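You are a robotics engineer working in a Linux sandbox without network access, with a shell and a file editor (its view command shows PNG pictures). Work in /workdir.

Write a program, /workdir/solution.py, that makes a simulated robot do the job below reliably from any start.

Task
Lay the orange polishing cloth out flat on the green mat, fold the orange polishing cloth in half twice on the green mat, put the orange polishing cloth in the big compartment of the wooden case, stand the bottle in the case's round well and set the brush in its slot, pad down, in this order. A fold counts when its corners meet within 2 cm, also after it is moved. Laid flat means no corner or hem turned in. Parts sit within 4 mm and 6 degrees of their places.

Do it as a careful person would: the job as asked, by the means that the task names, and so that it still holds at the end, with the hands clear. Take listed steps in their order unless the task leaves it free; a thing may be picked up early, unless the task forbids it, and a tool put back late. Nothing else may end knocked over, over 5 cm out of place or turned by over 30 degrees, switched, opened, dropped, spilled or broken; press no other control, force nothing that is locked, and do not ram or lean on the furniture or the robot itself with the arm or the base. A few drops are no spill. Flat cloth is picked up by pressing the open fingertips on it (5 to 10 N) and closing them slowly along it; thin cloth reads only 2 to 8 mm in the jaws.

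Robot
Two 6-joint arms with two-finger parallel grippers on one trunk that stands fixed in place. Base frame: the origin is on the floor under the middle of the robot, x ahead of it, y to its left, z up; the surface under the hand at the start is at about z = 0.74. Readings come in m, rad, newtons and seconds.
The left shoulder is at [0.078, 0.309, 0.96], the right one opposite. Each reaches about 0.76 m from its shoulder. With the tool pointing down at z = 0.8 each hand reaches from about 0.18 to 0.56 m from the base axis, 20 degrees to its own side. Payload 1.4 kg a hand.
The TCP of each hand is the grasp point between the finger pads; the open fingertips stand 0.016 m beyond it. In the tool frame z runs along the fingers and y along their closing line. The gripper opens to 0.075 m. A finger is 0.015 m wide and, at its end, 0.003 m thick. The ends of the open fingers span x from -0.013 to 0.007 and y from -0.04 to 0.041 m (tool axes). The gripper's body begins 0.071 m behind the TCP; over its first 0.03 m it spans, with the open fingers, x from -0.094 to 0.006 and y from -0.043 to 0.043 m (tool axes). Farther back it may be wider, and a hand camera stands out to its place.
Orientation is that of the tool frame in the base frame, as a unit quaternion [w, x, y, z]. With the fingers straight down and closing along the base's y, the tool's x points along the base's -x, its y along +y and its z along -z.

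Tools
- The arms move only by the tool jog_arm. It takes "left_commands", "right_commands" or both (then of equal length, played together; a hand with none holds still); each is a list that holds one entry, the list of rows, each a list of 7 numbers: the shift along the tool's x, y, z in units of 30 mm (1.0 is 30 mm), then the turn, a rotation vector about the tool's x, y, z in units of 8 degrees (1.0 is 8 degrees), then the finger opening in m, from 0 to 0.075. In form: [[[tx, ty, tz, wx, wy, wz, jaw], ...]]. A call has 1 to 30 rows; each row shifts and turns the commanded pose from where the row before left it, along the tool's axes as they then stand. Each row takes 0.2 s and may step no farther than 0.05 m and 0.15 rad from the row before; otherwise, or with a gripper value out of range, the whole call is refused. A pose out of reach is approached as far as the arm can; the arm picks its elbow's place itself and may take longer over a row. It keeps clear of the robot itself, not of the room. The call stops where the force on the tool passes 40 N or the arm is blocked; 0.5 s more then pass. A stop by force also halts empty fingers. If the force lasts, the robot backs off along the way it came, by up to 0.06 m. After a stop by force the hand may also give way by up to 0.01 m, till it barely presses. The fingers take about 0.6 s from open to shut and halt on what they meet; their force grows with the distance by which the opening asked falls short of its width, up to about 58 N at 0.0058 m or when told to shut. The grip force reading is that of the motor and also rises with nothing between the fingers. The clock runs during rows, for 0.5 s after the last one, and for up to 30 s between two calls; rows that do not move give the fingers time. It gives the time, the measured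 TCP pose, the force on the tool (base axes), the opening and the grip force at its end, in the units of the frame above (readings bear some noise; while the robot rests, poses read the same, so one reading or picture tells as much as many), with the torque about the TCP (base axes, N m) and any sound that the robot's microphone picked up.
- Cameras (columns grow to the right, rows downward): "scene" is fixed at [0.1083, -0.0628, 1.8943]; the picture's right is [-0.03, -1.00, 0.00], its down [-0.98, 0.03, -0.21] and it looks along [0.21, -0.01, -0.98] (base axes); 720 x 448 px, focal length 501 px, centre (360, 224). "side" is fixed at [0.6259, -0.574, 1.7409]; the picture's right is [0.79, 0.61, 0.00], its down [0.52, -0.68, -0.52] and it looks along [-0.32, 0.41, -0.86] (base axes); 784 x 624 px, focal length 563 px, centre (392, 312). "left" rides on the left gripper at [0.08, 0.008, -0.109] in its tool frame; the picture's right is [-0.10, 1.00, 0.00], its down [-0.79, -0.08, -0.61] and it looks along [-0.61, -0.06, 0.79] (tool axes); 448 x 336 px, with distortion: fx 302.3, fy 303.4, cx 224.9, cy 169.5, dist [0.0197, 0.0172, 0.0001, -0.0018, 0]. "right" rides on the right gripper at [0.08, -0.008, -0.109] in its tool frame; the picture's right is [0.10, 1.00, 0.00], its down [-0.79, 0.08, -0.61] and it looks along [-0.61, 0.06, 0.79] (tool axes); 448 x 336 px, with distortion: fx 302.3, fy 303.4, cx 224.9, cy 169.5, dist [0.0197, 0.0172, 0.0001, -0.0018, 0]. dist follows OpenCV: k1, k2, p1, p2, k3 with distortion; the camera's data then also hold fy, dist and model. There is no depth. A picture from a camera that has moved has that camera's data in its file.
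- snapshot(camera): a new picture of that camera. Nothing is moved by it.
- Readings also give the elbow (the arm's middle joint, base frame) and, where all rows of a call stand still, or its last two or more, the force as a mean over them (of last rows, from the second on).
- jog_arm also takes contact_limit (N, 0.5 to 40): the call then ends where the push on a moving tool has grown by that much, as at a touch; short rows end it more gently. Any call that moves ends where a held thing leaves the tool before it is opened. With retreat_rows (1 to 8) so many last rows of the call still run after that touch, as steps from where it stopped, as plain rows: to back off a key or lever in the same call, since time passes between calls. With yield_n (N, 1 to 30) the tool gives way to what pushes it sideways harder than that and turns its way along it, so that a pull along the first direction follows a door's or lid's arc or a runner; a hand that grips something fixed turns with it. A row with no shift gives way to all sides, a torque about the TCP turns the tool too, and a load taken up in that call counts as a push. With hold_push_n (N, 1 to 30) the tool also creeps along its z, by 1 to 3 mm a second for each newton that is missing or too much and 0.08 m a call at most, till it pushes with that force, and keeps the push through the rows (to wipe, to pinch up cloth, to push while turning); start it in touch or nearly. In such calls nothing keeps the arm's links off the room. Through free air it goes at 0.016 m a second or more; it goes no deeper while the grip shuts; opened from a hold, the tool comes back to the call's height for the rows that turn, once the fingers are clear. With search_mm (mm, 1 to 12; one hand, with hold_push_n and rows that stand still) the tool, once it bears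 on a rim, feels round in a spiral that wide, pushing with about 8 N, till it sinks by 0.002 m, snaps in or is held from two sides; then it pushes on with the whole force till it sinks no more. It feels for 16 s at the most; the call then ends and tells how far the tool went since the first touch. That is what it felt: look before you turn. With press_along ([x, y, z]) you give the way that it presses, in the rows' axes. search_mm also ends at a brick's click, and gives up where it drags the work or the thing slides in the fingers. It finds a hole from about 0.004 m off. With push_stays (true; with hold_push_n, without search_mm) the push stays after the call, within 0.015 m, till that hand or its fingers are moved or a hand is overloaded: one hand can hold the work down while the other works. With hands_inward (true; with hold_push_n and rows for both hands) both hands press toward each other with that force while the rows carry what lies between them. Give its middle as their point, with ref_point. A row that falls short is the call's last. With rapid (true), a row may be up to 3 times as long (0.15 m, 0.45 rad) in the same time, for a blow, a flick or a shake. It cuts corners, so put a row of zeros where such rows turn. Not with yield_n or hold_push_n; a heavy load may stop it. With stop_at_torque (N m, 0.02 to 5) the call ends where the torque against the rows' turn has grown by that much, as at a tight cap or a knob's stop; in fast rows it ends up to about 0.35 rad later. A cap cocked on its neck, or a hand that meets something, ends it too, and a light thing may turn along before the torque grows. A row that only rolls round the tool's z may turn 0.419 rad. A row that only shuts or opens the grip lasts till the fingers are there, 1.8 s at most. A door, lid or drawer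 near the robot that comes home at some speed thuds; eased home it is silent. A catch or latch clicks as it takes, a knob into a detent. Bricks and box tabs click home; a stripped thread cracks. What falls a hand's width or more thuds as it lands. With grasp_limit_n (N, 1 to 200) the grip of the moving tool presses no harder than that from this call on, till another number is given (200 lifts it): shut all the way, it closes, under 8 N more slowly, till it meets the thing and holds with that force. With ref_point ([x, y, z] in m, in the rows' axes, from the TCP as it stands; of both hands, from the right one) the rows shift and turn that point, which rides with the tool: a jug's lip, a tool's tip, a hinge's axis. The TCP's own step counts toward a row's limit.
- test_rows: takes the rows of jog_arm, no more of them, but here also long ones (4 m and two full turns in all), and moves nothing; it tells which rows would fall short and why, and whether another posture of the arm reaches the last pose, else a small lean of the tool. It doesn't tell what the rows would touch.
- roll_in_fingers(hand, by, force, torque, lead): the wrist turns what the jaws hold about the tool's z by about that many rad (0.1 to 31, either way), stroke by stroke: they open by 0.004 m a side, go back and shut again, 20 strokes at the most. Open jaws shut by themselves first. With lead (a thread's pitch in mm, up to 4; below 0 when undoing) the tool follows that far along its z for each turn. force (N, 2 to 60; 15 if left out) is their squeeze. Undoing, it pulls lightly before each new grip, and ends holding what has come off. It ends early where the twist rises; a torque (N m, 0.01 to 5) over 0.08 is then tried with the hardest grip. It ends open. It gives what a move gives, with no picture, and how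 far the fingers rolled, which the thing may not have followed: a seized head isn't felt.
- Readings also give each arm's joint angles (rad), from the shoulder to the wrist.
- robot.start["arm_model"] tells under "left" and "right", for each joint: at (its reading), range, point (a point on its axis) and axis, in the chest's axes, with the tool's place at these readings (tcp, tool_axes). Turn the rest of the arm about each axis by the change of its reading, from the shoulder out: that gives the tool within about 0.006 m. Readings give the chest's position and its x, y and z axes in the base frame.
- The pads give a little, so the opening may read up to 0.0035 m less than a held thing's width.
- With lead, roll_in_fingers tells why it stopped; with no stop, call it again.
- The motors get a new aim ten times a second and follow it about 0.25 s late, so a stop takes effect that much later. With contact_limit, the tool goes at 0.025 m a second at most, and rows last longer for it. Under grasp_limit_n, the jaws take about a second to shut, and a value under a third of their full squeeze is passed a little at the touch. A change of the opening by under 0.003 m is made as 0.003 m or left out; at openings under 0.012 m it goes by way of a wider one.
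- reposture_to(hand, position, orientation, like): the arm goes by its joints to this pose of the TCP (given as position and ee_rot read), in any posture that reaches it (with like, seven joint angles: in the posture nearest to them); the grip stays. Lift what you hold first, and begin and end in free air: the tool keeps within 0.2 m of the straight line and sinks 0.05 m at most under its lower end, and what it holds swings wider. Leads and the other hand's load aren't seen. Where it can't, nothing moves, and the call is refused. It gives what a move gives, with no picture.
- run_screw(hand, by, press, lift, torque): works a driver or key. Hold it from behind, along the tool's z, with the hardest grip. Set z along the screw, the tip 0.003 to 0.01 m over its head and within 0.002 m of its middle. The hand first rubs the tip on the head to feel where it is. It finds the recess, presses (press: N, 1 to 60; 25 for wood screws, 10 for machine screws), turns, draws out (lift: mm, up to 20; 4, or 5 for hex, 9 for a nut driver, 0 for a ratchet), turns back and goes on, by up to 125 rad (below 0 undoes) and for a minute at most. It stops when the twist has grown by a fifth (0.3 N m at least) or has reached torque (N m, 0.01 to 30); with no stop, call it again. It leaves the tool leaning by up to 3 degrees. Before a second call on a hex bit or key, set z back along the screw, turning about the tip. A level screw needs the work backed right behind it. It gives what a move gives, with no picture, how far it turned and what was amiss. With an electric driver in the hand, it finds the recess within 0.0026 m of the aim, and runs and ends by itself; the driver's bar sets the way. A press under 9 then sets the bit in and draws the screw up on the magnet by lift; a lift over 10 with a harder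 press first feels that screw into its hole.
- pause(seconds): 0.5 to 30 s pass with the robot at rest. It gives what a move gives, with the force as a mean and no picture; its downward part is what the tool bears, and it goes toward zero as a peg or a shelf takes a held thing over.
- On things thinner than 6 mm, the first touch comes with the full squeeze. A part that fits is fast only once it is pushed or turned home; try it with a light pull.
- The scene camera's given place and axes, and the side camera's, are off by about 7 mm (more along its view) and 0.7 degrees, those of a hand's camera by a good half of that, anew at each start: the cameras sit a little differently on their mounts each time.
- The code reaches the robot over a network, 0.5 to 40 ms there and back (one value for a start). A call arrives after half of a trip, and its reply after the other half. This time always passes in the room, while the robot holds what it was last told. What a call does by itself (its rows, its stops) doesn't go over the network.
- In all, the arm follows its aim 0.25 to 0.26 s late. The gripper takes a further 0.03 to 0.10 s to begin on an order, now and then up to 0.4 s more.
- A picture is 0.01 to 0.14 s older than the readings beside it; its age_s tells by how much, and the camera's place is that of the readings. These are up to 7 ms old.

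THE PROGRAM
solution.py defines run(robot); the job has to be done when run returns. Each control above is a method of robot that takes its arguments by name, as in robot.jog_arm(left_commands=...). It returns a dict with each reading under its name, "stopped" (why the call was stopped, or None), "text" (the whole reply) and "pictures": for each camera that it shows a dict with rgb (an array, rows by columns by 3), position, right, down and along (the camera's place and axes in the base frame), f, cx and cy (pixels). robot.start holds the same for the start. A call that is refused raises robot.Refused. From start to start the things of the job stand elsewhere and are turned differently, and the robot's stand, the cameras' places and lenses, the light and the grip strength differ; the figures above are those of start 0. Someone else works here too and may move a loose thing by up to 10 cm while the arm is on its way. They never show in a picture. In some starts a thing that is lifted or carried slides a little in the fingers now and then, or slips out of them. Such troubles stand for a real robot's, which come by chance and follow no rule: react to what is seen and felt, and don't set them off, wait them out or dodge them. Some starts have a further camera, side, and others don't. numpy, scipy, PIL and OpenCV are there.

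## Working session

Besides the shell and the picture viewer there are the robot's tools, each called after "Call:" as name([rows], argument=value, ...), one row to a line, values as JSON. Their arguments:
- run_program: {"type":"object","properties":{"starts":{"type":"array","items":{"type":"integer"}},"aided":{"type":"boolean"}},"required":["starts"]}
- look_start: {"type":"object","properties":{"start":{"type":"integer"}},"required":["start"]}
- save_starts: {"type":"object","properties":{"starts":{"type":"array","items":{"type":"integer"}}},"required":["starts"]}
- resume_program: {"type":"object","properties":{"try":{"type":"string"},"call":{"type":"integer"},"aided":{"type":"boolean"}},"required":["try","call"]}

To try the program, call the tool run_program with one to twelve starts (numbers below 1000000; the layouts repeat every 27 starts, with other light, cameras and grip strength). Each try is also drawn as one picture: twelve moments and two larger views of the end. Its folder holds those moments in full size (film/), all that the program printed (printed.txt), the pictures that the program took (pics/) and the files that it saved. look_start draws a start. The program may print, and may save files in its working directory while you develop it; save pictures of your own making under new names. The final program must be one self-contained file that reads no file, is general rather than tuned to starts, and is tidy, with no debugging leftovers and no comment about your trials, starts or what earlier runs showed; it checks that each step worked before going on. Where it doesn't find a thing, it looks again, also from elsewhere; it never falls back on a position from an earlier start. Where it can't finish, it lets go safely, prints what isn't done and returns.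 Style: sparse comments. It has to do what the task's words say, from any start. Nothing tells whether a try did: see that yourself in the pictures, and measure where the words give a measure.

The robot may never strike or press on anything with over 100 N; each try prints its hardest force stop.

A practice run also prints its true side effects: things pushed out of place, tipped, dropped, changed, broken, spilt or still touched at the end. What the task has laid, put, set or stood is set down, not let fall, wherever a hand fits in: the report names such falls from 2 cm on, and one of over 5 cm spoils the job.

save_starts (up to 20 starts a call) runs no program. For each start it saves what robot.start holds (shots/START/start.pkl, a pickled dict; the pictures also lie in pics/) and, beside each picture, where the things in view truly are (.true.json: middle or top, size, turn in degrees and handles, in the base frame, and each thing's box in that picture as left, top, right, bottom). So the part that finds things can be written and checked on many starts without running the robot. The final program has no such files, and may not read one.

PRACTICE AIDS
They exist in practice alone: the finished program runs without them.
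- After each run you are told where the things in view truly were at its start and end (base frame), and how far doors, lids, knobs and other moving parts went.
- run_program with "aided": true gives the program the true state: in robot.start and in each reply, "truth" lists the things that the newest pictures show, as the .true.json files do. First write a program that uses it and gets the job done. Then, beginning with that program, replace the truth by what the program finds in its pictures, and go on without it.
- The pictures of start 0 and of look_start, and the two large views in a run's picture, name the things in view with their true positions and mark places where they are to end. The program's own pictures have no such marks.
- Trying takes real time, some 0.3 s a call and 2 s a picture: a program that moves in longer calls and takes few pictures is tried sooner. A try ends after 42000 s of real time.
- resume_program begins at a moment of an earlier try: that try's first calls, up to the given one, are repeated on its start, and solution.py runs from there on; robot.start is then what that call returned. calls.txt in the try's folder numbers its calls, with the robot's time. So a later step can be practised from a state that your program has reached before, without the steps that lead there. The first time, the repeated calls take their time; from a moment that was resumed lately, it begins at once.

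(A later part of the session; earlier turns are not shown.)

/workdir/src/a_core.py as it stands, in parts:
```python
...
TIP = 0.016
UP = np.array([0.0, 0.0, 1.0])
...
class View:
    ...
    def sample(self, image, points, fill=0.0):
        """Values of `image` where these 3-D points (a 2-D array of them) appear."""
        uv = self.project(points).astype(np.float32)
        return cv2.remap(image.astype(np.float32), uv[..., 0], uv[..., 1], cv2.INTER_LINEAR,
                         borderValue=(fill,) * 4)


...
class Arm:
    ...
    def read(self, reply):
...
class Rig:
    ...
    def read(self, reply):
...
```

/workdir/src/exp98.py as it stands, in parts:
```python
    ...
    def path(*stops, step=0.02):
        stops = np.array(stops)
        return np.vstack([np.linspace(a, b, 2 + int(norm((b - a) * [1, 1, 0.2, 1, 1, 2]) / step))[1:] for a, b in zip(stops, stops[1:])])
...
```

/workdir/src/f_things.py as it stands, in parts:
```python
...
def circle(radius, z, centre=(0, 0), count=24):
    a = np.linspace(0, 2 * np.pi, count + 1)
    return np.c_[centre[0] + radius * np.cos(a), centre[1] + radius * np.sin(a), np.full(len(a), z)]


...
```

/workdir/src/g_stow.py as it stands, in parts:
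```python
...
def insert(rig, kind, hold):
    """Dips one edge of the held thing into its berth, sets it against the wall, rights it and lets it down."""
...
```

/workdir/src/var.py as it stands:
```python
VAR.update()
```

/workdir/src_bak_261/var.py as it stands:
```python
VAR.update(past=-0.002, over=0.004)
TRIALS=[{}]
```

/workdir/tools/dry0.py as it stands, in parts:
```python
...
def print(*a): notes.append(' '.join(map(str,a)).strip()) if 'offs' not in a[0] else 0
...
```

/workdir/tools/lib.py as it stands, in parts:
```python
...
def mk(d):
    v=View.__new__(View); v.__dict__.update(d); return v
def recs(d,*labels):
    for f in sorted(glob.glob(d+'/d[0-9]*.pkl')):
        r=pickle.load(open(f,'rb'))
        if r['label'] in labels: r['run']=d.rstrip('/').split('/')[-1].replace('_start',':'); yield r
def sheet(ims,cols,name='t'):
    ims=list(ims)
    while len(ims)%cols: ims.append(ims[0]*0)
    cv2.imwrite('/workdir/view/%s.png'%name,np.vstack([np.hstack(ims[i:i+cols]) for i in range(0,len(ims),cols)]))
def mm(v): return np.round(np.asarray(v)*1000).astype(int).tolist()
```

```bash
cd /workdir; cat tools/f10.py; cat tools/lib.py; cat src/dev.py
```

```text
import sys,re; sys.path.insert(0,'/workdir/tools')
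from lib import *
ims=[]; only=len(sys.argv)>2
for d in sorted(glob.glob('/workdir/runs/'+sys.argv[1])):
    L=open(d+'/log.txt').read(); R=list(recs(d,'r'))
    W=re.findall(r'clamp w (\d+)\n(?:  \[\d+\] up w \d+ ([\d.]+) (\S+))?',L)+[('?','','')]; k=0
    for i,r in enumerate(R):
        v=mk(r['views'][0]); p,Rt=v.tool; t=p+Rt@np.array([-0.003,-0.023,TIP])
        xs=np.arange(0.0,0.08,0.00036); zs=np.arange(0.032,-0.008,-0.00036)
        P=np.r_[r['corner'],t[2] if r['w']>0 else lev]+xs[None,:,None]*np.r_[r['ahead'],0]+zs[:,None,None]*UP; lev=t[2]
        im=np.clip(v.sample(v.rgb[...,::-1],P)*1.5,0,255).astype(np.uint8).copy()
        z0=int(0.032/0.00036)
        for x in range(0,80,10): cv2.circle(im,(int(x/0.36),z0),1,(255,255,255),-1)
        w=W[k]; k+=r['w']<0
        cv2.putText(im,'%s %d'%(r['run'][4:],mm(r['w'])) if r['w']>0 else 'w%s %s'%(w[0],w[2][2:].split(']')[0]),(3,12),0,0.42,(255,255,255),1)
        if not only or r['w']<0 or i+1<len(R) and R[i+1]['w']<0: ims.append(im)
sheet(ims[:88],8)
import pickle,glob
_s=''.join(open('/workdir/src/%s.py'%p).read() for p in 'a_core b_hands c_see d_spread e_fold f_things g_stow'.split())
exec(_s)
def mk(d):
    v=View.__new__(View); v.__dict__.update(d); return v
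def recs(d,*labels):
    for f in sorted(glob.glob(d+'/d[0-9]*.pkl')):
        r=pickle.load(open(f,'rb'))
        if r['label'] in labels: r['run']=d.rstrip('/').split('/')[-1].replace('_start',':'); yield r
def sheet(ims,cols,name='t'):
    ims=list(ims)
    while len(ims)%cols: ims.append(ims[0]*0)
    cv2.imwrite('/workdir/view/%s.png'%name,np.vstack([np.hstack(ims[i:i+cols]) for i in range(0,len(ims),cols)]))
def mm(v): return np.round(np.asarray(v)*1000).astype(int).tolist()


# ---- DEV
import pickle, base64, time as _time
np.set_printoptions(precision=3, suppress=True, linewidth=170)
import builtins
def print(*a, **k):
    with open('log.txt', 'a') as f: builtins.print(*a, file=f, **k)
LIMIT = 600
class Spy:
    def __init__(s, robot):
        s.r = robot; s.start = robot.start; s.Refused = robot.Refused; s.truth = {}; s.n = 0; s.t = 0
        s.note(robot.start)
    def note(s, r):
        for x in r.get('truth', []): s.truth[x['name']] = x
        s.t = r.get('time', s.t)
    def __getattr__(s, k):
        def f(**kw):
            if s.t > LIMIT: raise Failed('dev limit')
            r = getattr(s.r, k)(**kw); s.n += 1; s.note(r)
            if k == 'jog_arm':
                for l in r['text'].split('\n'):
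                    if 'out of reach' in l: print('   !', s.n, l[:170])
                if r['stopped'] and 'contact_limit' not in kw: print('   ! stopped', s.n, r['stopped'][11:90], [f.name for f in __import__('traceback').extract_stack()][-5:-2], r['left_wrist_force'], r['right_wrist_force'], r['left_position'], r['right_position'])
            return r
        return f
def tru(rig, P):
    P = np.array(P, float); m = np.array(rig.robot.truth['green mat']['top'])
    P[..., :2] = (P[..., :2] - m[:2]) @ rig.mat.R[:2, :2].T + rig.mat.centre
    return P
def own(rig): return tru(rig, rig.robot.truth['orange polishing cloth']['own_corners'])
def mm(v): return np.round(np.asarray(v) * 1000).astype(int).tolist()
_states = {}
def checkpoint(rig, **extra):
    _states[rig.robot.n] = dict(mat=(rig.mat.centre, rig.mat.yaw), fixed=rig.fixed, wood=rig.wood, obstacles=rig.obstacles, case=rig.case and (rig.case.p, rig.case.R), extra=extra, truth=dict(rig.robot.truth),
        arms=[(a.error, a.command, a.jaw, a.holding, a.body) for a in rig.arms])
    pickle.dump(_states, open('state.pkl', 'wb'))
def say(rig, what, look=False, **extra):
    if look: keep(rig, what, rig.overview()[::-1])
    checkpoint(rig, **extra)
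    t = rig.robot.truth.get('orange polishing cloth')
    if t is None or what in ('over', 'stowed', 'cal'): print('[%d %.0fs] %s' % (rig.robot.n, rig.robot.t, what)); return
    print('[%d %.0fs] %s open %.2f top %d' % (rig.robot.n, rig.robot.t, what, t['lies_open'], 1000 * (t['top_z'] - TABLE)),
          str(mm(own(rig) - at(rig.mat.centre))).replace(' ', ''), 'w', mm([a.width * 10 for a in rig.arms]))
    if t['top_z'] < 0.7: raise Failed('fell')
def begin(robot):
    rig = Rig(Spy(robot))
    if RESUME:
        now = np.r_[rig.left.reading[0], rig.right.reading[0]]
        def off(z):
            a, b = z[1]['truth'].get('orange polishing cloth'), rig.robot.truth.get('orange polishing cloth')
            return norm(np.r_[z[1]['arms'][0][1][0], z[1]['arms'][1][1][0]] - now) + (norm(np.array(a['own_corners']) - b['own_corners']) if b else 0)
        n, s = min(pickle.loads(base64.b64decode(RESUME)), key=off)
        if 'orange polishing cloth' not in rig.robot.truth:
            rig.robot.snapshot(camera='scene'); n, s = min(pickle.loads(base64.b64decode(RESUME)), key=off); n += 1
        rig.mat = Mat(*s['mat']); rig.fixed = s['fixed']; rig.robot.n = n
        rig.robot.truth = {**s['truth'], **rig.robot.truth}
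        for a, z in zip(rig.arms, s['arms']): a.error, a.command, a.jaw, a.holding, a.body = z
        for a in rig.arms: a.error = np.r_[a.error, 0, 0, 0][:20]; a.holding *= not (a.holding < 0.001 and a.width > 0.015)
        rig.wood, rig.obstacles = s['wood'], s['obstacles']
        rig.order = s.get('order', [0, 1, 2, 3]); rig.extra = s['extra']; rig.edge = -0.185
        if s.get('case'): rig.case = Case(*s['case'])
        if not any(a.holding for a in rig.arms) and all(tip(a)[2] > 0.15 for a in rig.arms):
            for a in rig.arms: a.astray = True; a.command = a.nominal(rig.home(a))
            rig.park()
    else:
        rig.calibrate(); say(rig, 'cal')
    return rig
real_run = run
def spreadof(rig):
    c = own(rig); return '%d/%d' % (mm(np.linalg.norm(c[:, None, :2] - c[:, :2], axis=2).max()), mm(np.linalg.norm(c[:, None] - c, axis=2).max()))
def run(robot):
    try: main(robot)
    except Exception:
        import traceback; print('EXC', traceback.format_exc().strip().split('\n')[-1], [(f.name, f.lineno) for f in traceback.extract_tb(__import__('sys').exc_info()[2])][1:-2])
_data = []; _moved = []
def keep(rig, label, views, **extra):
    t = rig.robot.truth.get('orange polishing cloth')
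    _data.append(dict(label=label, n=rig.robot.n, views=[dict(v.__dict__) for v in views], mat=(rig.mat.centre, rig.mat.yaw), own=own(rig) if t else None,
                      truth=dict(rig.robot.truth), tips=[tip(a) if a.holding else None for a in rig.arms], **extra))
    pickle.dump(_data[-1], open('d%03d.pkl' % len(_data), 'wb'))
def tell(rig, what, thing, view=None):
    name = {'Bottle': 'cleaner bottle', 'Brush': 'record brush', 'Case': 'wooden case'}[type(thing).__name__]
    t = rig.robot.truth.get(name)
    if view is not None: keep(rig, what, [view], thing=(type(thing).__name__, thing.p, thing.R))
    if t is None: print('  [%d] %s %s' % (rig.robot.n, what, name), mm(thing.p), 's%.2f' % thing.score); return
    c = thing.p + thing.R[:, 2] * {'Bottle': 0.049, 'Brush': 0.015, 'Case': 0.018}[type(thing).__name__]
    T = tru(rig, t['centre'])
    cs = rig.robot.truth.get('wooden case')
    print('  [%d] %-9s %-6s err %s s%.2f tilt %.1f/%s yaw %.1f/%s' % (rig.robot.n, what, name.split()[-1], np.round((c - T) * 1000, 1), thing.score, np.degrees(np.arccos(min(1, thing.R[2, 2]))), t['tilt'],
          np.degrees(heading(thing.R[:, 0]) - rig.mat.yaw), t['yaw'] + 90), 'in case', mm(np.array(t['centre']) - [*cs['centre'][:2], TABLE]) if cs else '')
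def shot(rig, arm, label): keep(rig, label, [rig.look(arm)])
def all3(rig, label, third='side'):
    for cam in (rig.left, rig.right, third if third in rig.fixed else 'scene'): shot(rig, cam, label)
def closeups(rig, what):
    rig.park(); views = rig.overview()[::-1]
    c = at(tru(rig, rig.robot.truth['orange polishing cloth']['centre']))
    keep(rig, what, views + [inspect(rig, rig.left, c, 0.17)])
    rig.park(); say(rig, what)

def rel(rig, name, yaw, cam=None):
    shot(rig, cam or rig.right, 'f'); checkpoint(rig); c = own(rig); Rz = rot([0, 0, yaw])
    c = c[getattr(rig, 'order', [0, 1, 2, 3])]
    print('  [%d] %-6s' % (rig.robot.n, name), spreadof(rig), str(mm(((c[1:] - c[0]) @ Rz))).replace(' ', ''), 'b', mm([*rig.mat.local(c[0]), c[0, 2] - TABLE]))
def ordered(rig):
    c = rig.mat.local(own(rig)); c -= c.mean(0)
    rig.order = [int(np.argmax(c @ k)) for k in ((1, 1), (-1, 1), (-1, -1), (1, -1))]
def gauge(rig, what):
    if not rig.robot.truth: return
    rig.robot.snapshot(camera='side' if 'side' in rig.fixed else 'scene'); c = own(rig)
    print('   gauge', what, '%d' % (100 * np.linalg.norm(c[:, None] - c, axis=2).sum() / 2 / 1.708), 'low', mm(c[:, 2].min() - TABLE))
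```

```bash
cd /workdir; python3 tools/f10.py '265_*' 1
```

```text
(no output)
```

View /workdir/view/t.png

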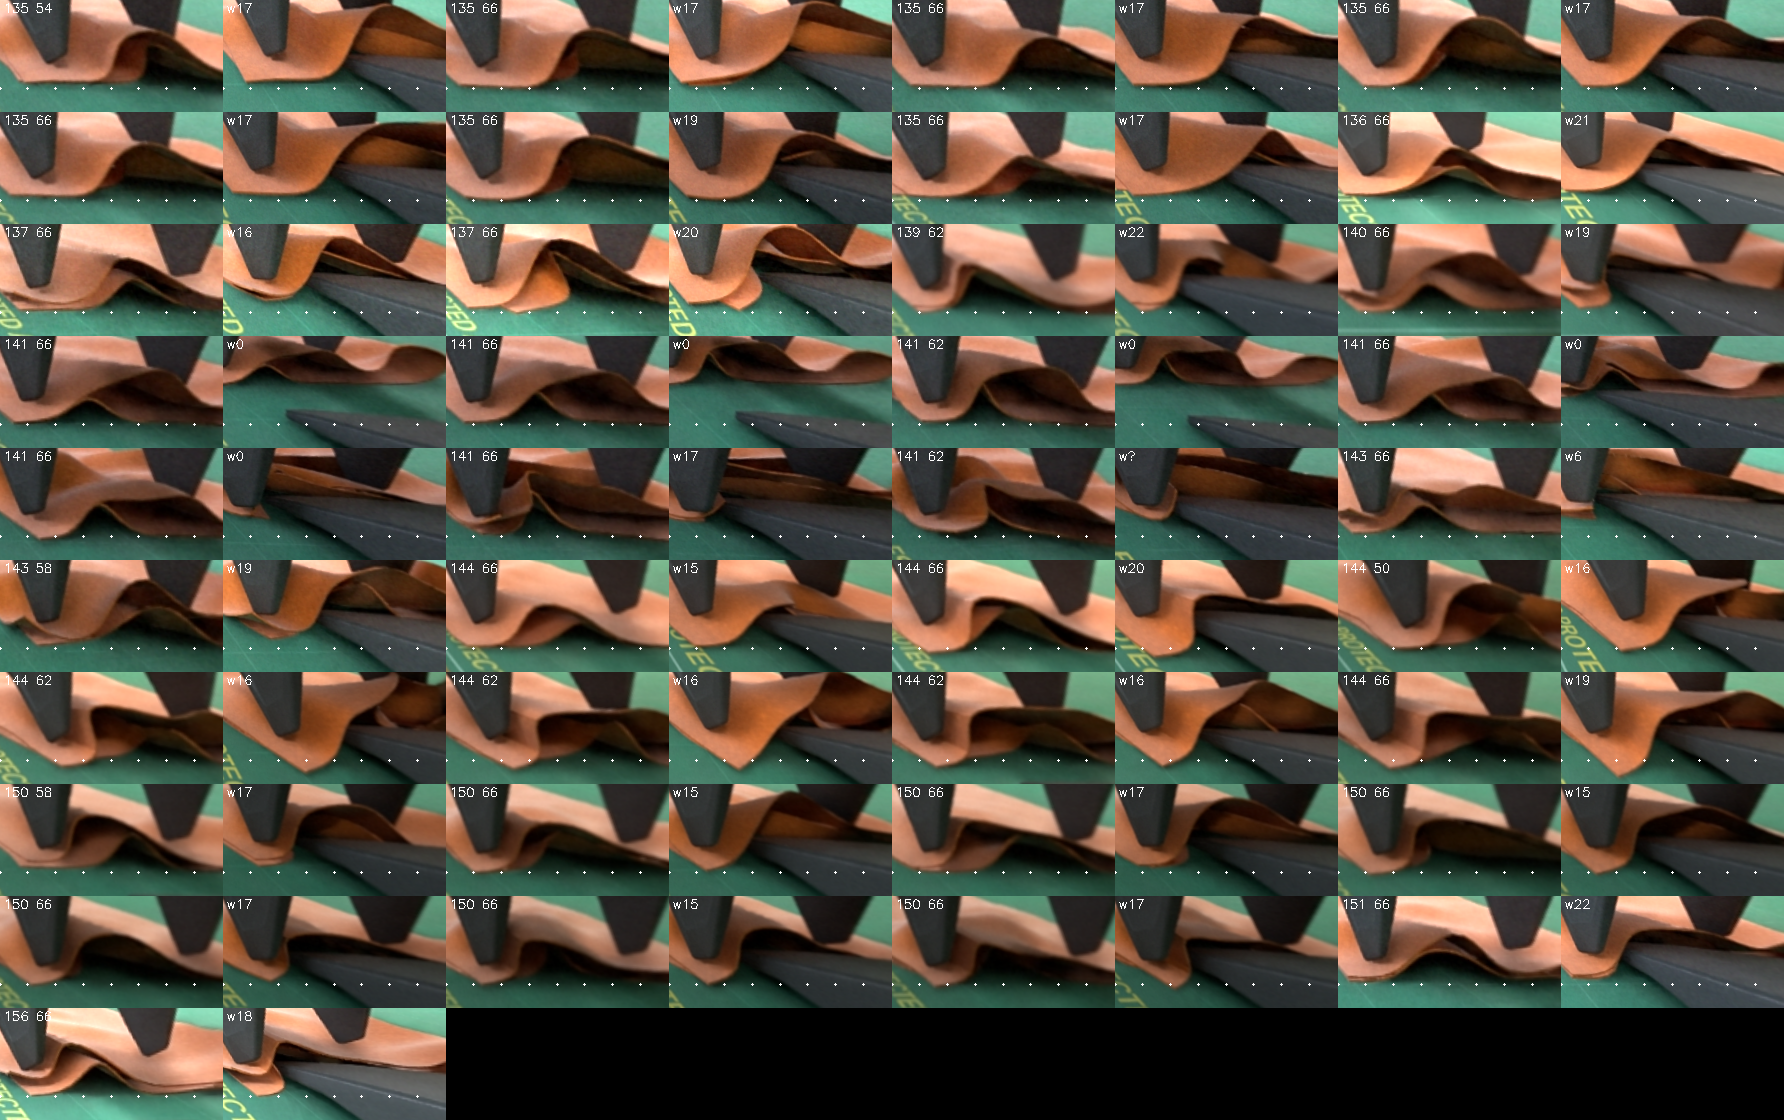

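```bash
cd /workdir; cat > tools/f13.py <<'E'
import sys,re; sys.path.insert(0,'/workdir/tools')
from lib import *
ims=[]
for spec in sys.argv[1:]:
    d,ks=spec.split(':'); ks=[int(k) for k in ks.split(',')]; d=glob.glob('/workdir/runs/'+d)[0]
    L=open(d+'/log.txt').read(); R=list(recs(d,'r'))
    W=re.findall(r'clamp w (\d+)',L)+['?']; k=0
    for i,r in enumerate(R):
        v=mk(r['views'][0]); p,Rt=v.tool; t=p+Rt@np.array([-0.003,-0.023,TIP])
        xs=np.arange(0.0,0.11,0.00025); zs=np.arange(0.036,-0.008,-0.00025)
        P=np.r_[r['corner'],t[2] if r['w']>0 else lev]+xs[None,:,None]*np.r_[r['ahead'],0]+zs[:,None,None]*UP; lev=t[2]
        im=np.clip((v.sample(v.rgb[...,::-1],P)/255.)**0.55*290,0,255).astype(np.uint8).copy()
        z0=int(0.036/0.00025)
        for x in range(0,110,10): cv2.circle(im,(int(x/0.25),z0),1,(255,255,255),-1)
        w=W[k]; kk=k; k+=r['w']<0
        cv2.putText(im,'%s %d'%(r['run'][4:],mm(r['w'])) if r['w']>0 else 'w%s'%(w),(3,12),0,0.42,(255,255,255),1)
        if kk in ks and (r['w']<0 or i+1<len(R) and R[i+1]['w']<0): ims.append(im)
sheet(ims[:88],4)
E
python3 tools/f13.py 265_start135:0,1,2 265_start144:0,2,3,4 265_start150:0,1,2,3 265_start137:0
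```

```text
(no output)
```

View /workdir/view/t.png

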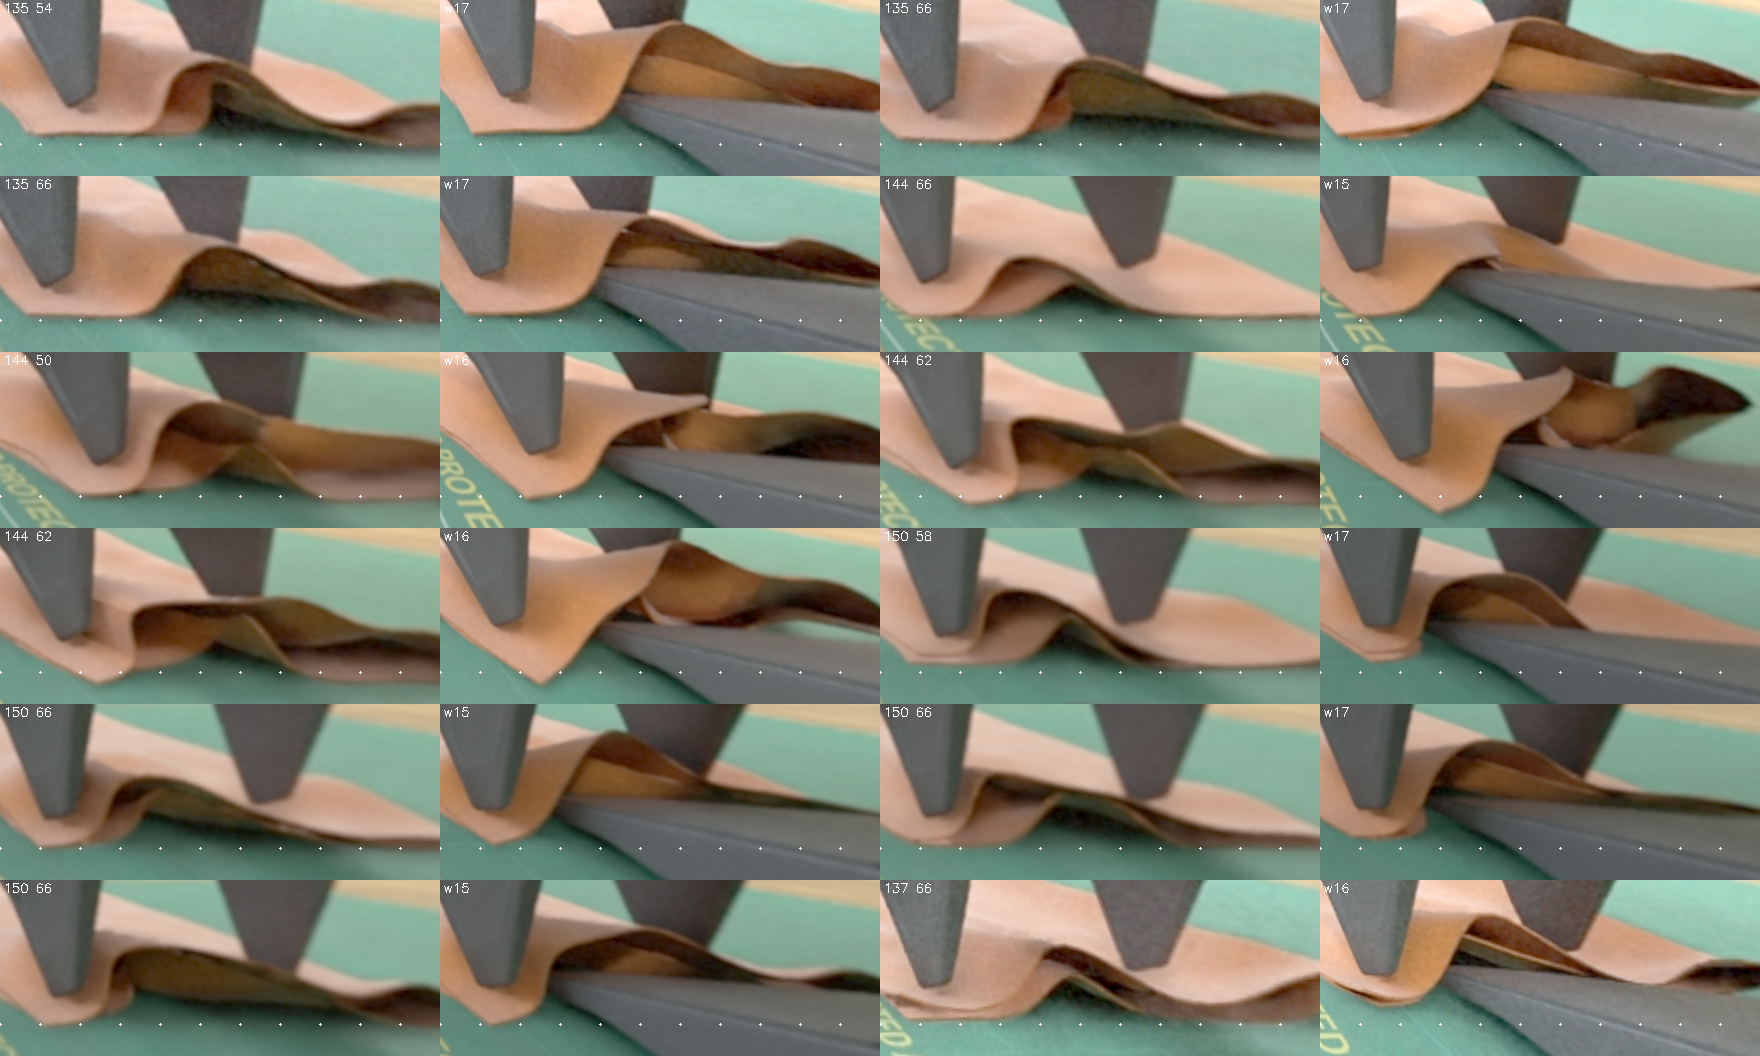

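```bash
cd /workdir; python3 - <<'E'
import glob,re,collections
for d in sorted(glob.glob('runs/2[56]*')):
    try: L=open(d+'/log.txt').read()
    except: continue
    W=re.findall(r'clamp w (\d+)\n(?:  bite \S+\n)?(?:  \[\d+\] up w (\d+) ([\d.]+))?',L)
    if W: print(d[5:], ' '.join('%s%s'%(a,'' if not b else ('+' if float(c)<0.3 else '-')) for a,b,c in W), '| tent', re.findall(r'tent .* w (\d+)',L)[:6], '| wedge', re.findall(r'wedged 0 w(\d+)',L))
E
grep -n "width" src/a_core.py | head -30
```

```text
261_start108 20+ 16 26+ | tent ['16', '16', '16', '16'] | wedge ['84', '28']
261_start109 16 18- | tent ['16', '16', '16', '16'] | wedge []
261_start110 18+ 22+ | tent ['18', '18', '18', '18'] | wedge ['33', '40']
261_start113 16 22+ 19+ | tent ['16', '16', '16', '16'] | wedge ['32', '23']
261_start114 16 18- 18+ | tent ['18', '16'] | wedge []
261_start116 17 17 15 15 17 17 19- 17 20+ | tent ['17', '17', '17', '17'] | wedge ['36']
261_start117 26+ 16 0 25+ | tent ['16', '16', '16', '16'] | wedge ['26', '31']
261_start122 22+ 21+ | tent ['18', '18', '18', '18', '18', '18'] | wedge ['30']
261_start124 17 22+ 20+ | tent ['17', '17', '17', '17'] | wedge []
261_start128 19+ 15 13 | tent ['16', '16', '19', '19'] | wedge []
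261_start129 19+ | tent ['16', '16'] | wedge []
261_start131 17 7 17 24+ | tent ['17', '17'] | wedge ['28']
262_start116 20+ 20+ 20+ | tent [] | wedge []
263_start108 20+ 0 20+ | tent ['16', '18'] | wedge ['23']
263_start109 20+ 20+ | tent ['16', '16'] | wedge ['0', '32']
263_start113 16 16 | tent ['16', '16'] | wedge []
263_start117 21+ 21+ | tent ['16', '16'] | wedge ['27']
263_start122 16 18- 22+ | tent ['18', '18'] | wedge ['38']
263_start131 19+ | tent ['17', '17'] | wedge ['26']
263_start147 18+ 24 0 21+ | tent ['18', '18'] | wedge ['28']
264_start116 20+ | tent [] | wedge ['31']
265_start135 17 17 17 17 17 19- 17 | tent ['17', '17'] | wedge []
265_start136 21+ | tent ['16', '16'] | wedge ['28']
265_start137 16 20+ | tent ['20', '20'] | wedge ['23']
265_start139 22+ | tent ['15', '15'] | wedge ['31']
265_start140 19+ | tent ['15', '15'] | wedge ['37']
265_start141 0 0 0 0 0 17 | tent ['19', '17', '17', '17'] | wedge []
265_start143 6 19+ | tent ['16', '16'] | wedge ['32']
265_start144 15 20+ 16 16 16 16 19- | tent ['16', '16', '16', '16'] | wedge ['20', '18']
265_start150 17 15 17 15 17 15 17 | tent ['17', '17'] | wedge []
265_start151 22+ | tent ['17', '17'] | wedge ['34']
265_start156 18+ | tent ['16', '16'] | wedge ['21', '28']
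197:        self.width = reply[self.side + "_grip_width"]
497:            if arm.holding and arm.width < arm.holding or slipped and arm.holding == SOLID:
556:                width = arm.jaw if jaw is None else jaw
557:                plan[arm] += [(arm.nominal(blend(last[arm], ends[arm], (k + 1) / count)), width)
591:                view.hide(view.tool[0] + ((part + [0, camera.width / 2, 0]) * [1, side, 1]) @ view.tool[1].T)
```

```bash
cd /workdir; for d in runs/24[0-9]* runs/25* runs/260*; do [ -f $d/log.txt ] && { s=$(grep -E "up w" $d/log.txt | sed -E 's/.*up w ([^ ]+) ([0-9.]+).*/\1:\2/' | tr '\n' ' '); [ -n "$s" ] && echo ${d#runs/} $s; }; done | cut -c1-200 | tail -50
```

```text
250_start131 [183] up w23 178/193 [[2,-3,8],[4,-147,79],[61,-167,75]] b [-131, 157, 3] [203] up w22 176/189 [[2,-4,6],[10,-157,71],[62,-164,69]] b [-128, 156, 4] [223] up w19 250/250 [[2,-3,5],[4,-133
```

```bash
cd /workdir; cat src/exp109.py src/exp111.py tools/v105.sh; cat tools/build.py; grep -n "free1\|fold_once\|turn_square\|fold_twice \[" runs/265_start1{35,36,40,43,44,50}/log.txt | cut -c1-130
```

```text
def main(robot):
    global LIMIT
    LIMIT = 9999
    rig = begin(robot)
    shape = survey(rig)
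    c = own(rig); rig.order = list(np.lexsort((c[:, 2] * np.sign(c[:, 1] - c[:, 1].mean()), c[:, 1] < c[:, 1].mean())))
    base = dict(VAR)
    for t in TRIALS:
        VAR.update(base); VAR.update(t, trial=t is not TRIALS[-1]); print(t)
        try: fold_twice(rig, shape)
        except Setback as s: print('  setback', s)
        release(rig, rig.arms); shape = survey(rig); say(rig, 'laid')
TRIALS = [{}]
def main(robot):
    global LIMIT
    LIMIT = 9999
    rig = begin(robot)
    shape = survey(rig)
    c = own(rig); rig.order = list(np.lexsort((c[:, 2] * np.sign(c[:, 1] - c[:, 1].mean()), c[:, 1] < c[:, 1].mean())))
    shape = advance(rig, fold_twice, shape, STRIP, 0.016)
    is_square(rig, shape)
    shape = advance(rig, turn_square, shape, SQUARE, 0.03)
    locate_case(rig); LIMIT = rig.robot.t + 70
    advance(rig, pack, shape, SQUARE, 0.03)
    say(rig, 'PACKED %s %s' % (is_packed(rig), spreadof(rig)))
    c = own(rig)[:, :2].mean(0); c = c + 0.014 * unit(rig.case.point(BAY) - c)
    keep(rig, 'bay3', [inspect(rig, rig.left, at(c, FLOOR), 0.07, 0.48)], case=(rig.case.p, rig.case.R))
echo "VAR.update($1)" > src/var.py; echo "$2" >> src/var.py
python3 tools/build.py $(cat tools/ALL) ${EXP:-exp105} var @241_start131:164 @241_start109:203 @241_start113:164 @241_start116:174 @241_start129:233 @241_start114:219 @241_start108:168 $MORE
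import sys,pickle,base64,glob
# build.py part part ... [@run:n ...]
res=[];parts=[]
for a in sys.argv[1:]:
    if a[0]=='@':
        d,n=a[1:].split(':');n=int(n)
        st=pickle.load(open(f'/workdir/runs/{d}/state.pkl','rb')); res.append((n,st[n]))
        import numpy as np
        for k in sorted(st):
            t=st[k]['truth'].get('orange polishing cloth')
            if k<=n and t and t['lies_open']>0.93:
                c=np.array(t['own_corners'])[:,:2]; c-=c.mean(0); st[n]['order']=[int(np.argmax(c@k)) for k in ((1,1),(-1,1),(-1,-1),(1,-1))]
    else: parts+=('a_core b_hands c_see d_spread e_fold f_things g_stow h_run dev'.split() if a=='ALL' else [a])
s=''.join(open(f'/workdir/src/{p}.py').read() for p in parts)
if 'dev' in parts: s+='\nRESUME = '+(repr(base64.b64encode(pickle.dumps(res))) if res else 'None')+'\n'
compile(s,'solution.py','exec')
open('/workdir/solution.py','w').write(s)
import symtable,builtins
top=symtable.symtable(s,'s','exec'); known={x.get_name() for x in top.get_symbols() if x.is_assigned() or x.is_imported() or x.is_namespace()}|set(dir(builtins))
def walk(t):
    for x in t.get_symbols():
        if x.is_global() and x.is_referenced() and x.get_name() not in known: print('UNDEFINED',x.get_name(),'in',t.get_name())
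    for c in t.get_children(): walk(c)
walk(top)
import re,collections
print(*['TWICE '+k for k,v in collections.Counter(re.findall(r'^def (\w+)',s,re.M)).items() if v>1 and k not in('run','spreadof')],end='')
runs/265_start135/log.txt:33:  [224] free1  259/259 [[0,-11,12],[-8,-259,0],[-9,-256,0]] b [-122, 166, 1]
runs/265_start135/log.txt:34:[230 367s] fold_once [71, 6, 128, 69] open 0.51 top 15 [[-129,-94,1],[-130,-91,1],[-123,165,1],[-123,
runs/265_start135/log.txt:43:[255 400s] fold_twice [70, 8, 124, 66] open 0.51 top 17 [[-125,-95,4],[-123,-93,1],[-121,160,1],[-122
runs/265_start135/log.txt:49:[274 430s] fold_twice [70, 8, 126, 67] open 0.51 top 16 [[-125,-96,2],[-123,-93,1],[-121,160,1],[-121
runs/265_start135/log.txt:55:[293 459s] fold_twice [71, 9, 130, 70] open 0.50 top 20 [[-126,-95,2],[-119,-93,1],[-120,160,1],[-121
runs/265_start135/log.txt:61:[312 489s] fold_twice [73, 8, 127, 68] open 0.50 top 17 [[-132,-95,4],[-125,-94,1],[-119,160,1],[-120
runs/265_start135/log.txt:67:[331 519s] fold_twice [72, 9, 131, 70] open 0.50 top 18 [[-133,-95,2],[-127,-93,1],[-118,160,1],[-119
runs/265_start135/log.txt:75:[355 554s] fold_twice [68, 7, 126, 68] open 0.51 top 16 [[-137,-96,3],[-139,-91,1],[-118,160,1],[-119
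runs/265_start135/log.txt:81:[374 584s] fold_twice [70, 8, 131, 72] open 0.51 top 16 [[-142,-96,2],[-139,-93,1],[-117,160,1],[-118
runs/265_start136/log.txt:46:  [302] free1  253/253 [[-1,-2,0],[2,-253,1],[2,-251,0]] b [-142, 159, 1]
runs/265_start136/log.txt:47:[308 552s] fold_once [68, 4, 69, 70] open 0.51 top 9 [[-142,159,1],[-143,157,1],[-140,-94,2],[-140,-9
runs/265_start136/log.txt:56:[333 590s] fold_twice [102, 68, 125, 8] open 0.26 top 22 [[-140,159,1],[-143,157,1],[-138,163,14],[-1
runs/265_start136/log.txt:59:[351 615s] turn_square [99, 125, 65, 7] open 0.26 top 22 [[-99,-66,1],[-97,-69,1],[-103,-65,13],[-94,
runs/265_start140/log.txt:35:  [237] free1  256/256 [[2,5,2],[3,-248,6],[4,-251,-3]] b [-125, 87, 4]
runs/265_start140/log.txt:36:[243 390s] fold_once [77, 9, 71, 71] open 0.51 top 18 [[-122,94,6],[-124,89,4],[-123,-162,1],[-124,-1
runs/265_start140/log.txt:45:[268 431s] fold_twice [97, 67, 124, 5] open 0.26 top 19 [[-121,96,3],[-123,92,2],[-123,96,11],[-123,9
runs/265_start140/log.txt:48:[286 460s] turn_square [94, 64, 64, 4] open 0.26 top 17 [[-105,-65,2],[-101,-67,2],[-104,-68,12],[-10
runs/265_start143/log.txt:66:  [362] free1  256/256 [[1,5,6],[9,-246,9],[7,-251,-2]] b [-77, 155, 6]
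runs/265_start143/log.txt:67:[368 636s] fold_once [67, 6, 129, 69] open 0.50 top 15 [[-76,160,12],[-68,-91,15],[-70,-96,4],[-77,15
runs/265_start143/log.txt:73:[387 665s] fold_twice [70, 9, 128, 67] open 0.50 top 16 [[-79,157,13],[-77,-87,13],[-74,-91,4],[-77,1
runs/265_start143/log.txt:84:[416 704s] fold_twice [92, 63, 63, 2] open 0.27 top 18 [[-81,159,2],[-76,164,1],[-61,159,6],[-78,157,
runs/265_start143/log.txt:87:[434 730s] turn_square [91, 124, 124, 2] open 0.26 top 18 [[-105,-62,2],[-109,-56,2],[-101,-49,9],[-1
runs/265_start144/log.txt:22:  [164] free1  256/256 [[-2,-2,0],[-1,-256,-1],[-1,-253,-2]] b [-143, 160, 3]
runs/265_start144/log.txt:23:[170 256s] fold_once [69, 4, 126, 67] open 0.51 top 7 [[-144,-96,2],[-145,158,3],[-143,160,3],[-144,-
runs/265_start144/log.txt:29:[189 284s] fold_twice [69, 4, 127, 67] open 0.52 top 13 [[-140,-101,2],[-144,155,3],[-141,156,3],[-13
runs/265_start144/log.txt:38:[214 319s] fold_twice [94, 125, 127, 5] open 0.27 top 19 [[-135,174,8],[-143,150,1],[-140,151,1],[-13
runs/265_start144/log.txt:41:[232 345s] turn_square [97, 126, 125, 5] open 0.27 top 17 [[-115,-60,7],[-91,-66,1],[-92,-63,1],[-105
runs/265_start144/log.txt:83:  [423] free1  257/257 [[6,-10,12],[-5,-257,2],[-5,-252,2]] b [-139, 163, 1]
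runs/265_start144/log.txt:84:[429 638s] fold_once [69, 7, 130, 69] open 0.51 top 13 [[-139,163,1],[-133,153,13],[-144,-94,3],[-144
runs/265_start144/log.txt:94:[456 681s] fold_twice [69, 6, 127, 68] open 0.50 top 16 [[-137,158,1],[-132,148,13],[-133,-100,4],[-1
runs/265_start144/log.txt:101:[477 713s] fold_twice [71, 9, 130, 71] open 0.50 top 20 [[-134,151,1],[-129,140,13],[-119,-107,2],[-
runs/265_start144/log.txt:108:[498 742s] fold_twice [71, 7, 127, 68] open 0.51 top 17 [[-133,148,1],[-128,138,13],[-122,-109,3],[-
runs/265_start144/log.txt:115:[519 776s] fold_twice [69, 8, 129, 70] open 0.51 top 17 [[-132,147,1],[-127,136,13],[-123,-111,3],[-
runs/265_start144/log.txt:123:[543 810s] fold_twice [72, 6, 129, 68] open 0.50 top 18 [[-131,144,1],[-126,133,13],[-126,-113,9],[-
runs/265_start150/log.txt:31:  [207] free1  256/256 [[1,-2,1],[-2,-253,1],[-4,-256,0]] b [-123, 164, 1]
runs/265_start150/log.txt:32:[213 345s] fold_once [66, 2, 124, 65] open 0.51 top 6 [[-125,-89,2],[-122,162,2],[-123,164,1],[-127,-
runs/265_start150/log.txt:40:[236 375s] fold_twice [71, 6, 129, 69] open 0.51 top 13 [[-124,-93,1],[-122,160,2],[-123,162,1],[-121
runs/265_start150/log.txt:46:[255 408s] fold_twice [70, 4, 68, 68] open 0.52 top 12 [[-125,-97,6],[-123,159,2],[-124,160,1],[-125,
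runs/265_start150/log.txt:52:[274 435s] fold_twice [70, 8, 67, 68] open 0.51 top 19 [[-125,-97,1],[-124,157,2],[-125,159,1],[-122,
runs/265_start150/log.txt:58:[293 463s] fold_twice [70, 10, 125, 69] open 0.51 top 14 [[-129,-95,1],[-123,158,2],[-124,160,1],[-12
runs/265_start150/log.txt:64:[312 491s] fold_twice [74, 9, 126, 71] open 0.51 top 15 [[-125,-112,1],[-134,140,1],[-134,146,1],[-12
runs/265_start150/log.txt:70:[331 519s] fold_twice [75, 10, 127, 70] open 0.50 top 14 [[-129,-111,1],[-134,141,1],[-133,146,1],[-1
runs/265_start150/log.txt:76:[350 547s] fold_twice [71, 6, 127, 70] open 0.50 top 16 [[-133,-115,1],[-137,138,1],[-136,144,1],[-13
```

```bash
cd /workdir; for d in runs/261_* runs/263_*; do echo ${d#runs/}; grep -E "free2|turned|under |wedged|\] bay" $d/log.txt | grep -v setback | sed -e 's/ b \[.*//; s/  */ /g; s/^ \[[0-9]*\]//' | tr '\n' '|'; echo; done
```

```text
261_start108
 free2 19/19 [[1,5,4],[-5,12,5],[-13,-5,6]]| turned 19/19 [[-5,1,1],[-13,-5,2],[5,-12,4]]| turned 18/19 [[-1,-4,2],[5,-12,1],[14,4,4]]| under 18/18 [[-5,1,3],[-12,-5,6],[4,-13,10]]| wedged 0 w84 18/18 [[-5,1,1],[-12,-6,0],[4,-14,2]]| bay 37/37 [[-5,0,4],[-8,-4,3],[24,-23,3]]| free2 14/26 [[-4,-2,5],[-13,5,17],[-10,-8,23]]| turned 14/26 [[2,-4,4],[-7,-12,16],[6,-10,23]]| turned 15/26 [[5,2,4],[13,-6,15],[13,7,21]]| under 20/31 [[2,-4,5],[-4,-12,19],[15,-7,26]]| wedged 0 w28 16/25 [[2,-4,3],[-7,-14,13],[6,-13,21]]| bay 24/30 [[0,9,0],[1,-10,8],[14,-11,17]]|
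261_start109
 turned 257/257 [[-7,8,0],[-29,-246,3],[-25,-248,0]]| turned 257/257 [[-7,8,0],[-33,-245,3],[-29,-248,0]]| turned 256/256 [[-6,8,0],[-36,-245,3],[-31,-247,0]]| turned 256/256 [[-7,8,0],[-38,-245,3],[-33,-247,0]]| turned 256/256 [[-6,8,0],[-38,-245,3],[-33,-247,0]]| turned 256/256 [[-6,8,0],[-38,-245,3],[-33,-247,0]]| turned 256/256 [[-6,8,0],[-38,-245,3],[-33,-247,0]]| turned 252/252 [[1,-5,1],[-24,-251,5],[-26,-250,-1]]| turned 252/252 [[2,-4,1],[-28,-250,5],[-30,-249,-1]]| turned 253/253 [[1,-5,1],[-29,-251,5],[-31,-250,-1]]| turned 253/253 [[1,-5,1],[-29,-251,5],[-31,-250,-1]]| turned 253/253 [[1,-5,1],[-29,-251,5],[-31,-250,-1]]|
261_start110
 free2 21/21 [[2,-5,1],[10,14,0],[3,0,8]]| turned 20/20 [[5,3,1],[-14,8,0],[2,1,5]]| turned 20/20 [[-2,5,1],[-7,-14,0],[-1,2,5]]| under 21/21 [[4,2,0],[-16,9,0],[2,2,3]]| wedged 0 w33 20/20 [[4,3,1],[-15,8,0],[1,2,4]]| bay 15/15 [[3,5,1],[-11,9,2],[0,6,5]]| free2 34/34 [[2,2,0],[15,30,0],[15,24,6]]| turned 34/34 [[-2,2,0],[-31,14,0],[-25,15,5]]| turned 35/35 [[-2,-2,0],[-14,-32,0],[-15,-26,5]]| under 34/34 [[-2,2,2],[-31,15,0],[-26,16,7]]| wedged 0 w40 34/34 [[-2,2,0],[-31,15,0],[-26,15,5]]| bay 34/34 [[5,-3,1],[-27,8,0],[-22,9,3]]|
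261_start113
 free2 38/39 [[-3,7,0],[8,37,9],[10,23,10]]| turned 38/38 [[-5,-3,0],[-37,7,8],[-25,10,5]]| turned 38/39 [[3,-6,0],[-5,-38,8],[-3,-26,5]]| under 37/38 [[-5,-3,1],[-37,5,9],[-26,3,5]]| wedged 0 w32 30/32 [[-5,-4,0],[-30,5,9],[-19,4,6]]| bay 11/15 [[1,-2,0],[-9,2,11],[0,1,8]]| free2 43/48 [[1,-5,11],[2,9,9],[22,-29,32]]| turned 34/40 [[4,1,11],[-10,3,8],[22,15,29]]| turned 30/36 [[-1,4,11],[-3,-10,8],[-11,19,28]]| under 31/33 [[2,0,7],[-10,3,7],[21,5,17]]| wedged 0 w23 25/26 [[3,0,9],[-10,2,7],[14,7,17]]| bay 40/45 [[7,1,12],[0,4,12],[40,1,20]]|
261_start114
 free2 14/15 [[-3,0,1],[-4,-1,2],[7,-9,7]]| turned 14/14 [[0,-3,1],[1,-5,1],[9,6,6]]| turned 12/13 [[3,1,1],[5,2,1],[-4,10,5]]|
261_start116
 free2 13/13 [[3,3,0],[3,13,1],[3,10,4]]| turned 12/12 [[-3,3,0],[-12,2,1],[-10,3,3]]| turned 12/12 [[-3,-2,0],[-2,-12,1],[-3,-10,3]]| under 11/14 [[-1,2,1],[-11,2,3],[-10,4,9]]| wedged 0 w36 12/12 [[-2,3,0],[-12,2,1],[-11,4,4]]| bay 4/6 [[-1,3,2],[-4,0,2],[-3,3,4]]|
261_start117
 free2 24/24 [[3,-1,1],[7,23,0],[9,11,17]]| turned 24/24 [[1,3,1],[-23,6,0],[-11,8,17]]| turned 24/24 [[-4,1,0],[-6,-23,-1],[-8,-11,15]]| under 24/24 [[2,3,1],[-22,6,0],[-9,8,17]]| wedged 0 w26 24/24 [[1,4,0],[-23,6,-2],[-9,8,13]]| bay 18/22 [[1,3,0],[-14,6,-3],[4,3,9]]| free2 33/33 [[-2,-4,0],[7,28,3],[4,14,12]]| turned 33/33 [[4,-1,0],[-28,5,1],[-16,4,10]]| turned 32/32 [[2,3,0],[-6,-28,0],[-2,-14,9]]| under 32/33 [[4,-2,1],[-27,5,9],[-12,3,12]]| wedged 0 w31 32/32 [[4,-2,1],[-27,3,0],[-14,3,9]]| bay 13/17 [[-1,1,0],[-11,7,5],[-1,9,14]]|
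261_start122
 free2 58/66 [[-1,0,1],[7,-8,48],[-5,-58,6]]| turned 62/63 [[0,-1,1],[51,9,33],[62,3,8]]| turned 63/64 [[1,1,1],[-5,60,13],[2,63,13]]| under 61/63 [[1,-1,2],[57,2,17],[61,-4,14]]| wedged 0 w30 61/64 [[0,-1,1],[58,4,22],[61,-3,19]]| bay 28/28 [[15,-1,1],[-13,-3,0],[-10,0,1]]| free2 10/12 [[4,2,4],[-2,10,6],[-1,7,7]]| turned 9/11 [[-1,3,3],[-9,-2,6],[-6,-2,7]]|
261_start124
 free2 31/32 [[1,5,1],[1,27,0],[26,17,11]]| turned 29/31 [[-5,2,1],[-27,3,0],[-17,24,10]]| turned 27/28 [[-1,-5,1],[-2,-27,0],[-21,-16,10]]| free2 16/16 [[-3,-4,1],[0,12,2],[-3,-3,8]]| turned 15/16 [[4,-3,1],[-11,0,2],[4,-3,7]]| turned 15/16 [[3,4,0],[0,-11,1],[3,4,6]]|
261_start128
 free2 3/18 [[2,-1,1],[1,2,16],[1,1,18]]| turned 51/51 [[1,0,1],[4,-6,18],[16,-48,3]]| turned 40/40 [[-1,1,1],[3,6,19],[32,24,2]]|
261_start129
 free2 31/32 [[-16,-5,0],[-12,26,7],[-17,0,14]]| turned 31/32 [[6,-14,0],[-25,-12,6],[2,-17,14]]| turned 30/31 [[15,5,0],[12,-25,6],[18,0,13]]|
261_start131
 free2 94/94 [[-3,-21,7],[-12,4,11],[48,-69,15]]| turned 92/92 [[21,-4,7],[-5,-11,11],[69,43,18]]| turned 94/95 [[3,21,8],[11,-4,12],[-46,71,3]]| under 93/93 [[18,-8,4],[-5,-11,11],[69,45,8]]| wedged 0 w28 94/95 [[19,-8,5],[-4,-12,8],[70,46,12]]| bay 95/95 [[22,4,5],[6,-9,8],[85,42,3]]|
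263_start108
 free2 20/21 [[1,1,0],[7,18,6],[6,18,10]]| turned 19/19 [[-1,1,0],[-18,6,1],[-18,6,3]]| turned 17/17 [[-1,-1,0],[-4,-17,0],[-5,-16,1]]| under 17/17 [[-1,1,1],[-17,4,0],[-16,5,2]]| wedged 0 w23 18/18 [[-2,1,0],[-18,3,0],[-17,4,1]]| bay 6/7 [[-1,0,1],[-5,2,2],[-5,3,3]]|
263_start109
 free2 23/28 [[-1,2,0],[4,23,11],[9,21,17]]| turned 24/25 [[-1,-2,0],[-24,1,7],[-21,4,10]]| turned 24/25 [[2,-1,0],[-1,-24,5],[-5,-22,11]]| under 24/24 [[-1,-2,1],[-24,0,3],[-21,4,11]]| wedged 0 w0 25/25 [[-1,-2,0],[-25,0,5],[-22,3,7]]| under 25/25 [[-1,-2,1],[-25,1,5],[-21,4,12]]| wedged 0 w32 26/26 [[-1,-2,0],[-26,0,4],[-25,3,5]]| bay 29/30 [[2,-3,0],[-27,1,4],[-25,3,7]]|
263_start110

263_start113

263_start116

263_start117
 free2 19/19 [[-2,-3,1],[-8,15,2],[-8,7,2]]| turned 18/18 [[3,-2,1],[-14,-7,1],[-5,-10,2]]| turned 19/19 [[2,4,0],[6,-15,1],[8,-7,1]]| under 20/20 [[3,-1,0],[-16,-6,2],[-7,-8,3]]| wedged 0 w27 19/19 [[3,-2,0],[-16,-6,1],[-7,-8,1]]| bay 12/12 [[0,0,1],[-12,-1,3],[-4,-1,3]]|
263_start122
 free2 40/40 [[0,6,3],[8,39,0],[14,34,4]]| turned 44/44 [[-6,0,3],[-43,7,0],[-36,12,1]]| turned 45/45 [[1,-6,3],[-7,-44,0],[-13,-39,1]]| under 45/45 [[-7,0,2],[-44,8,-3],[-40,14,-2]]| wedged 0 w38 45/45 [[-6,0,3],[-44,8,0],[-39,14,1]]| bay 39/39 [[-4,-2,2],[-39,2,-1],[-35,9,0]]|
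263_start124

263_start128

263_start131
 free2 30/34 [[-2,-2,1],[19,20,17],[-2,-2,4]]| turned 33/35 [[3,-2,1],[-23,16,14],[3,-5,3]]| turned 33/35 [[2,3,1],[-17,-22,14],[5,3,3]]| under 33/34 [[2,-2,3],[-22,15,14],[3,-6,4]]| wedged 0 w26 35/37 [[2,-2,1],[-23,17,12],[5,-4,1]]| bay 42/44 [[1,-1,1],[-7,13,12],[24,-15,-1]]|
263_start134

263_start147
 free2 30/32 [[-1,6,5],[8,29,10],[8,24,11]]| turned 32/32 [[-6,-1,4],[-31,6,6],[-26,6,7]]| turned 32/32 [[1,-7,4],[-6,-31,4],[-7,-27,6]]| under 29/29 [[-6,-1,3],[-29,5,2],[-26,7,5]]| wedged 0 w28 29/29 [[-6,-1,2],[-29,4,0],[-26,6,2]]| bay 28/28 [[15,-4,2],[-12,1,0],[-11,5,1]]|
```

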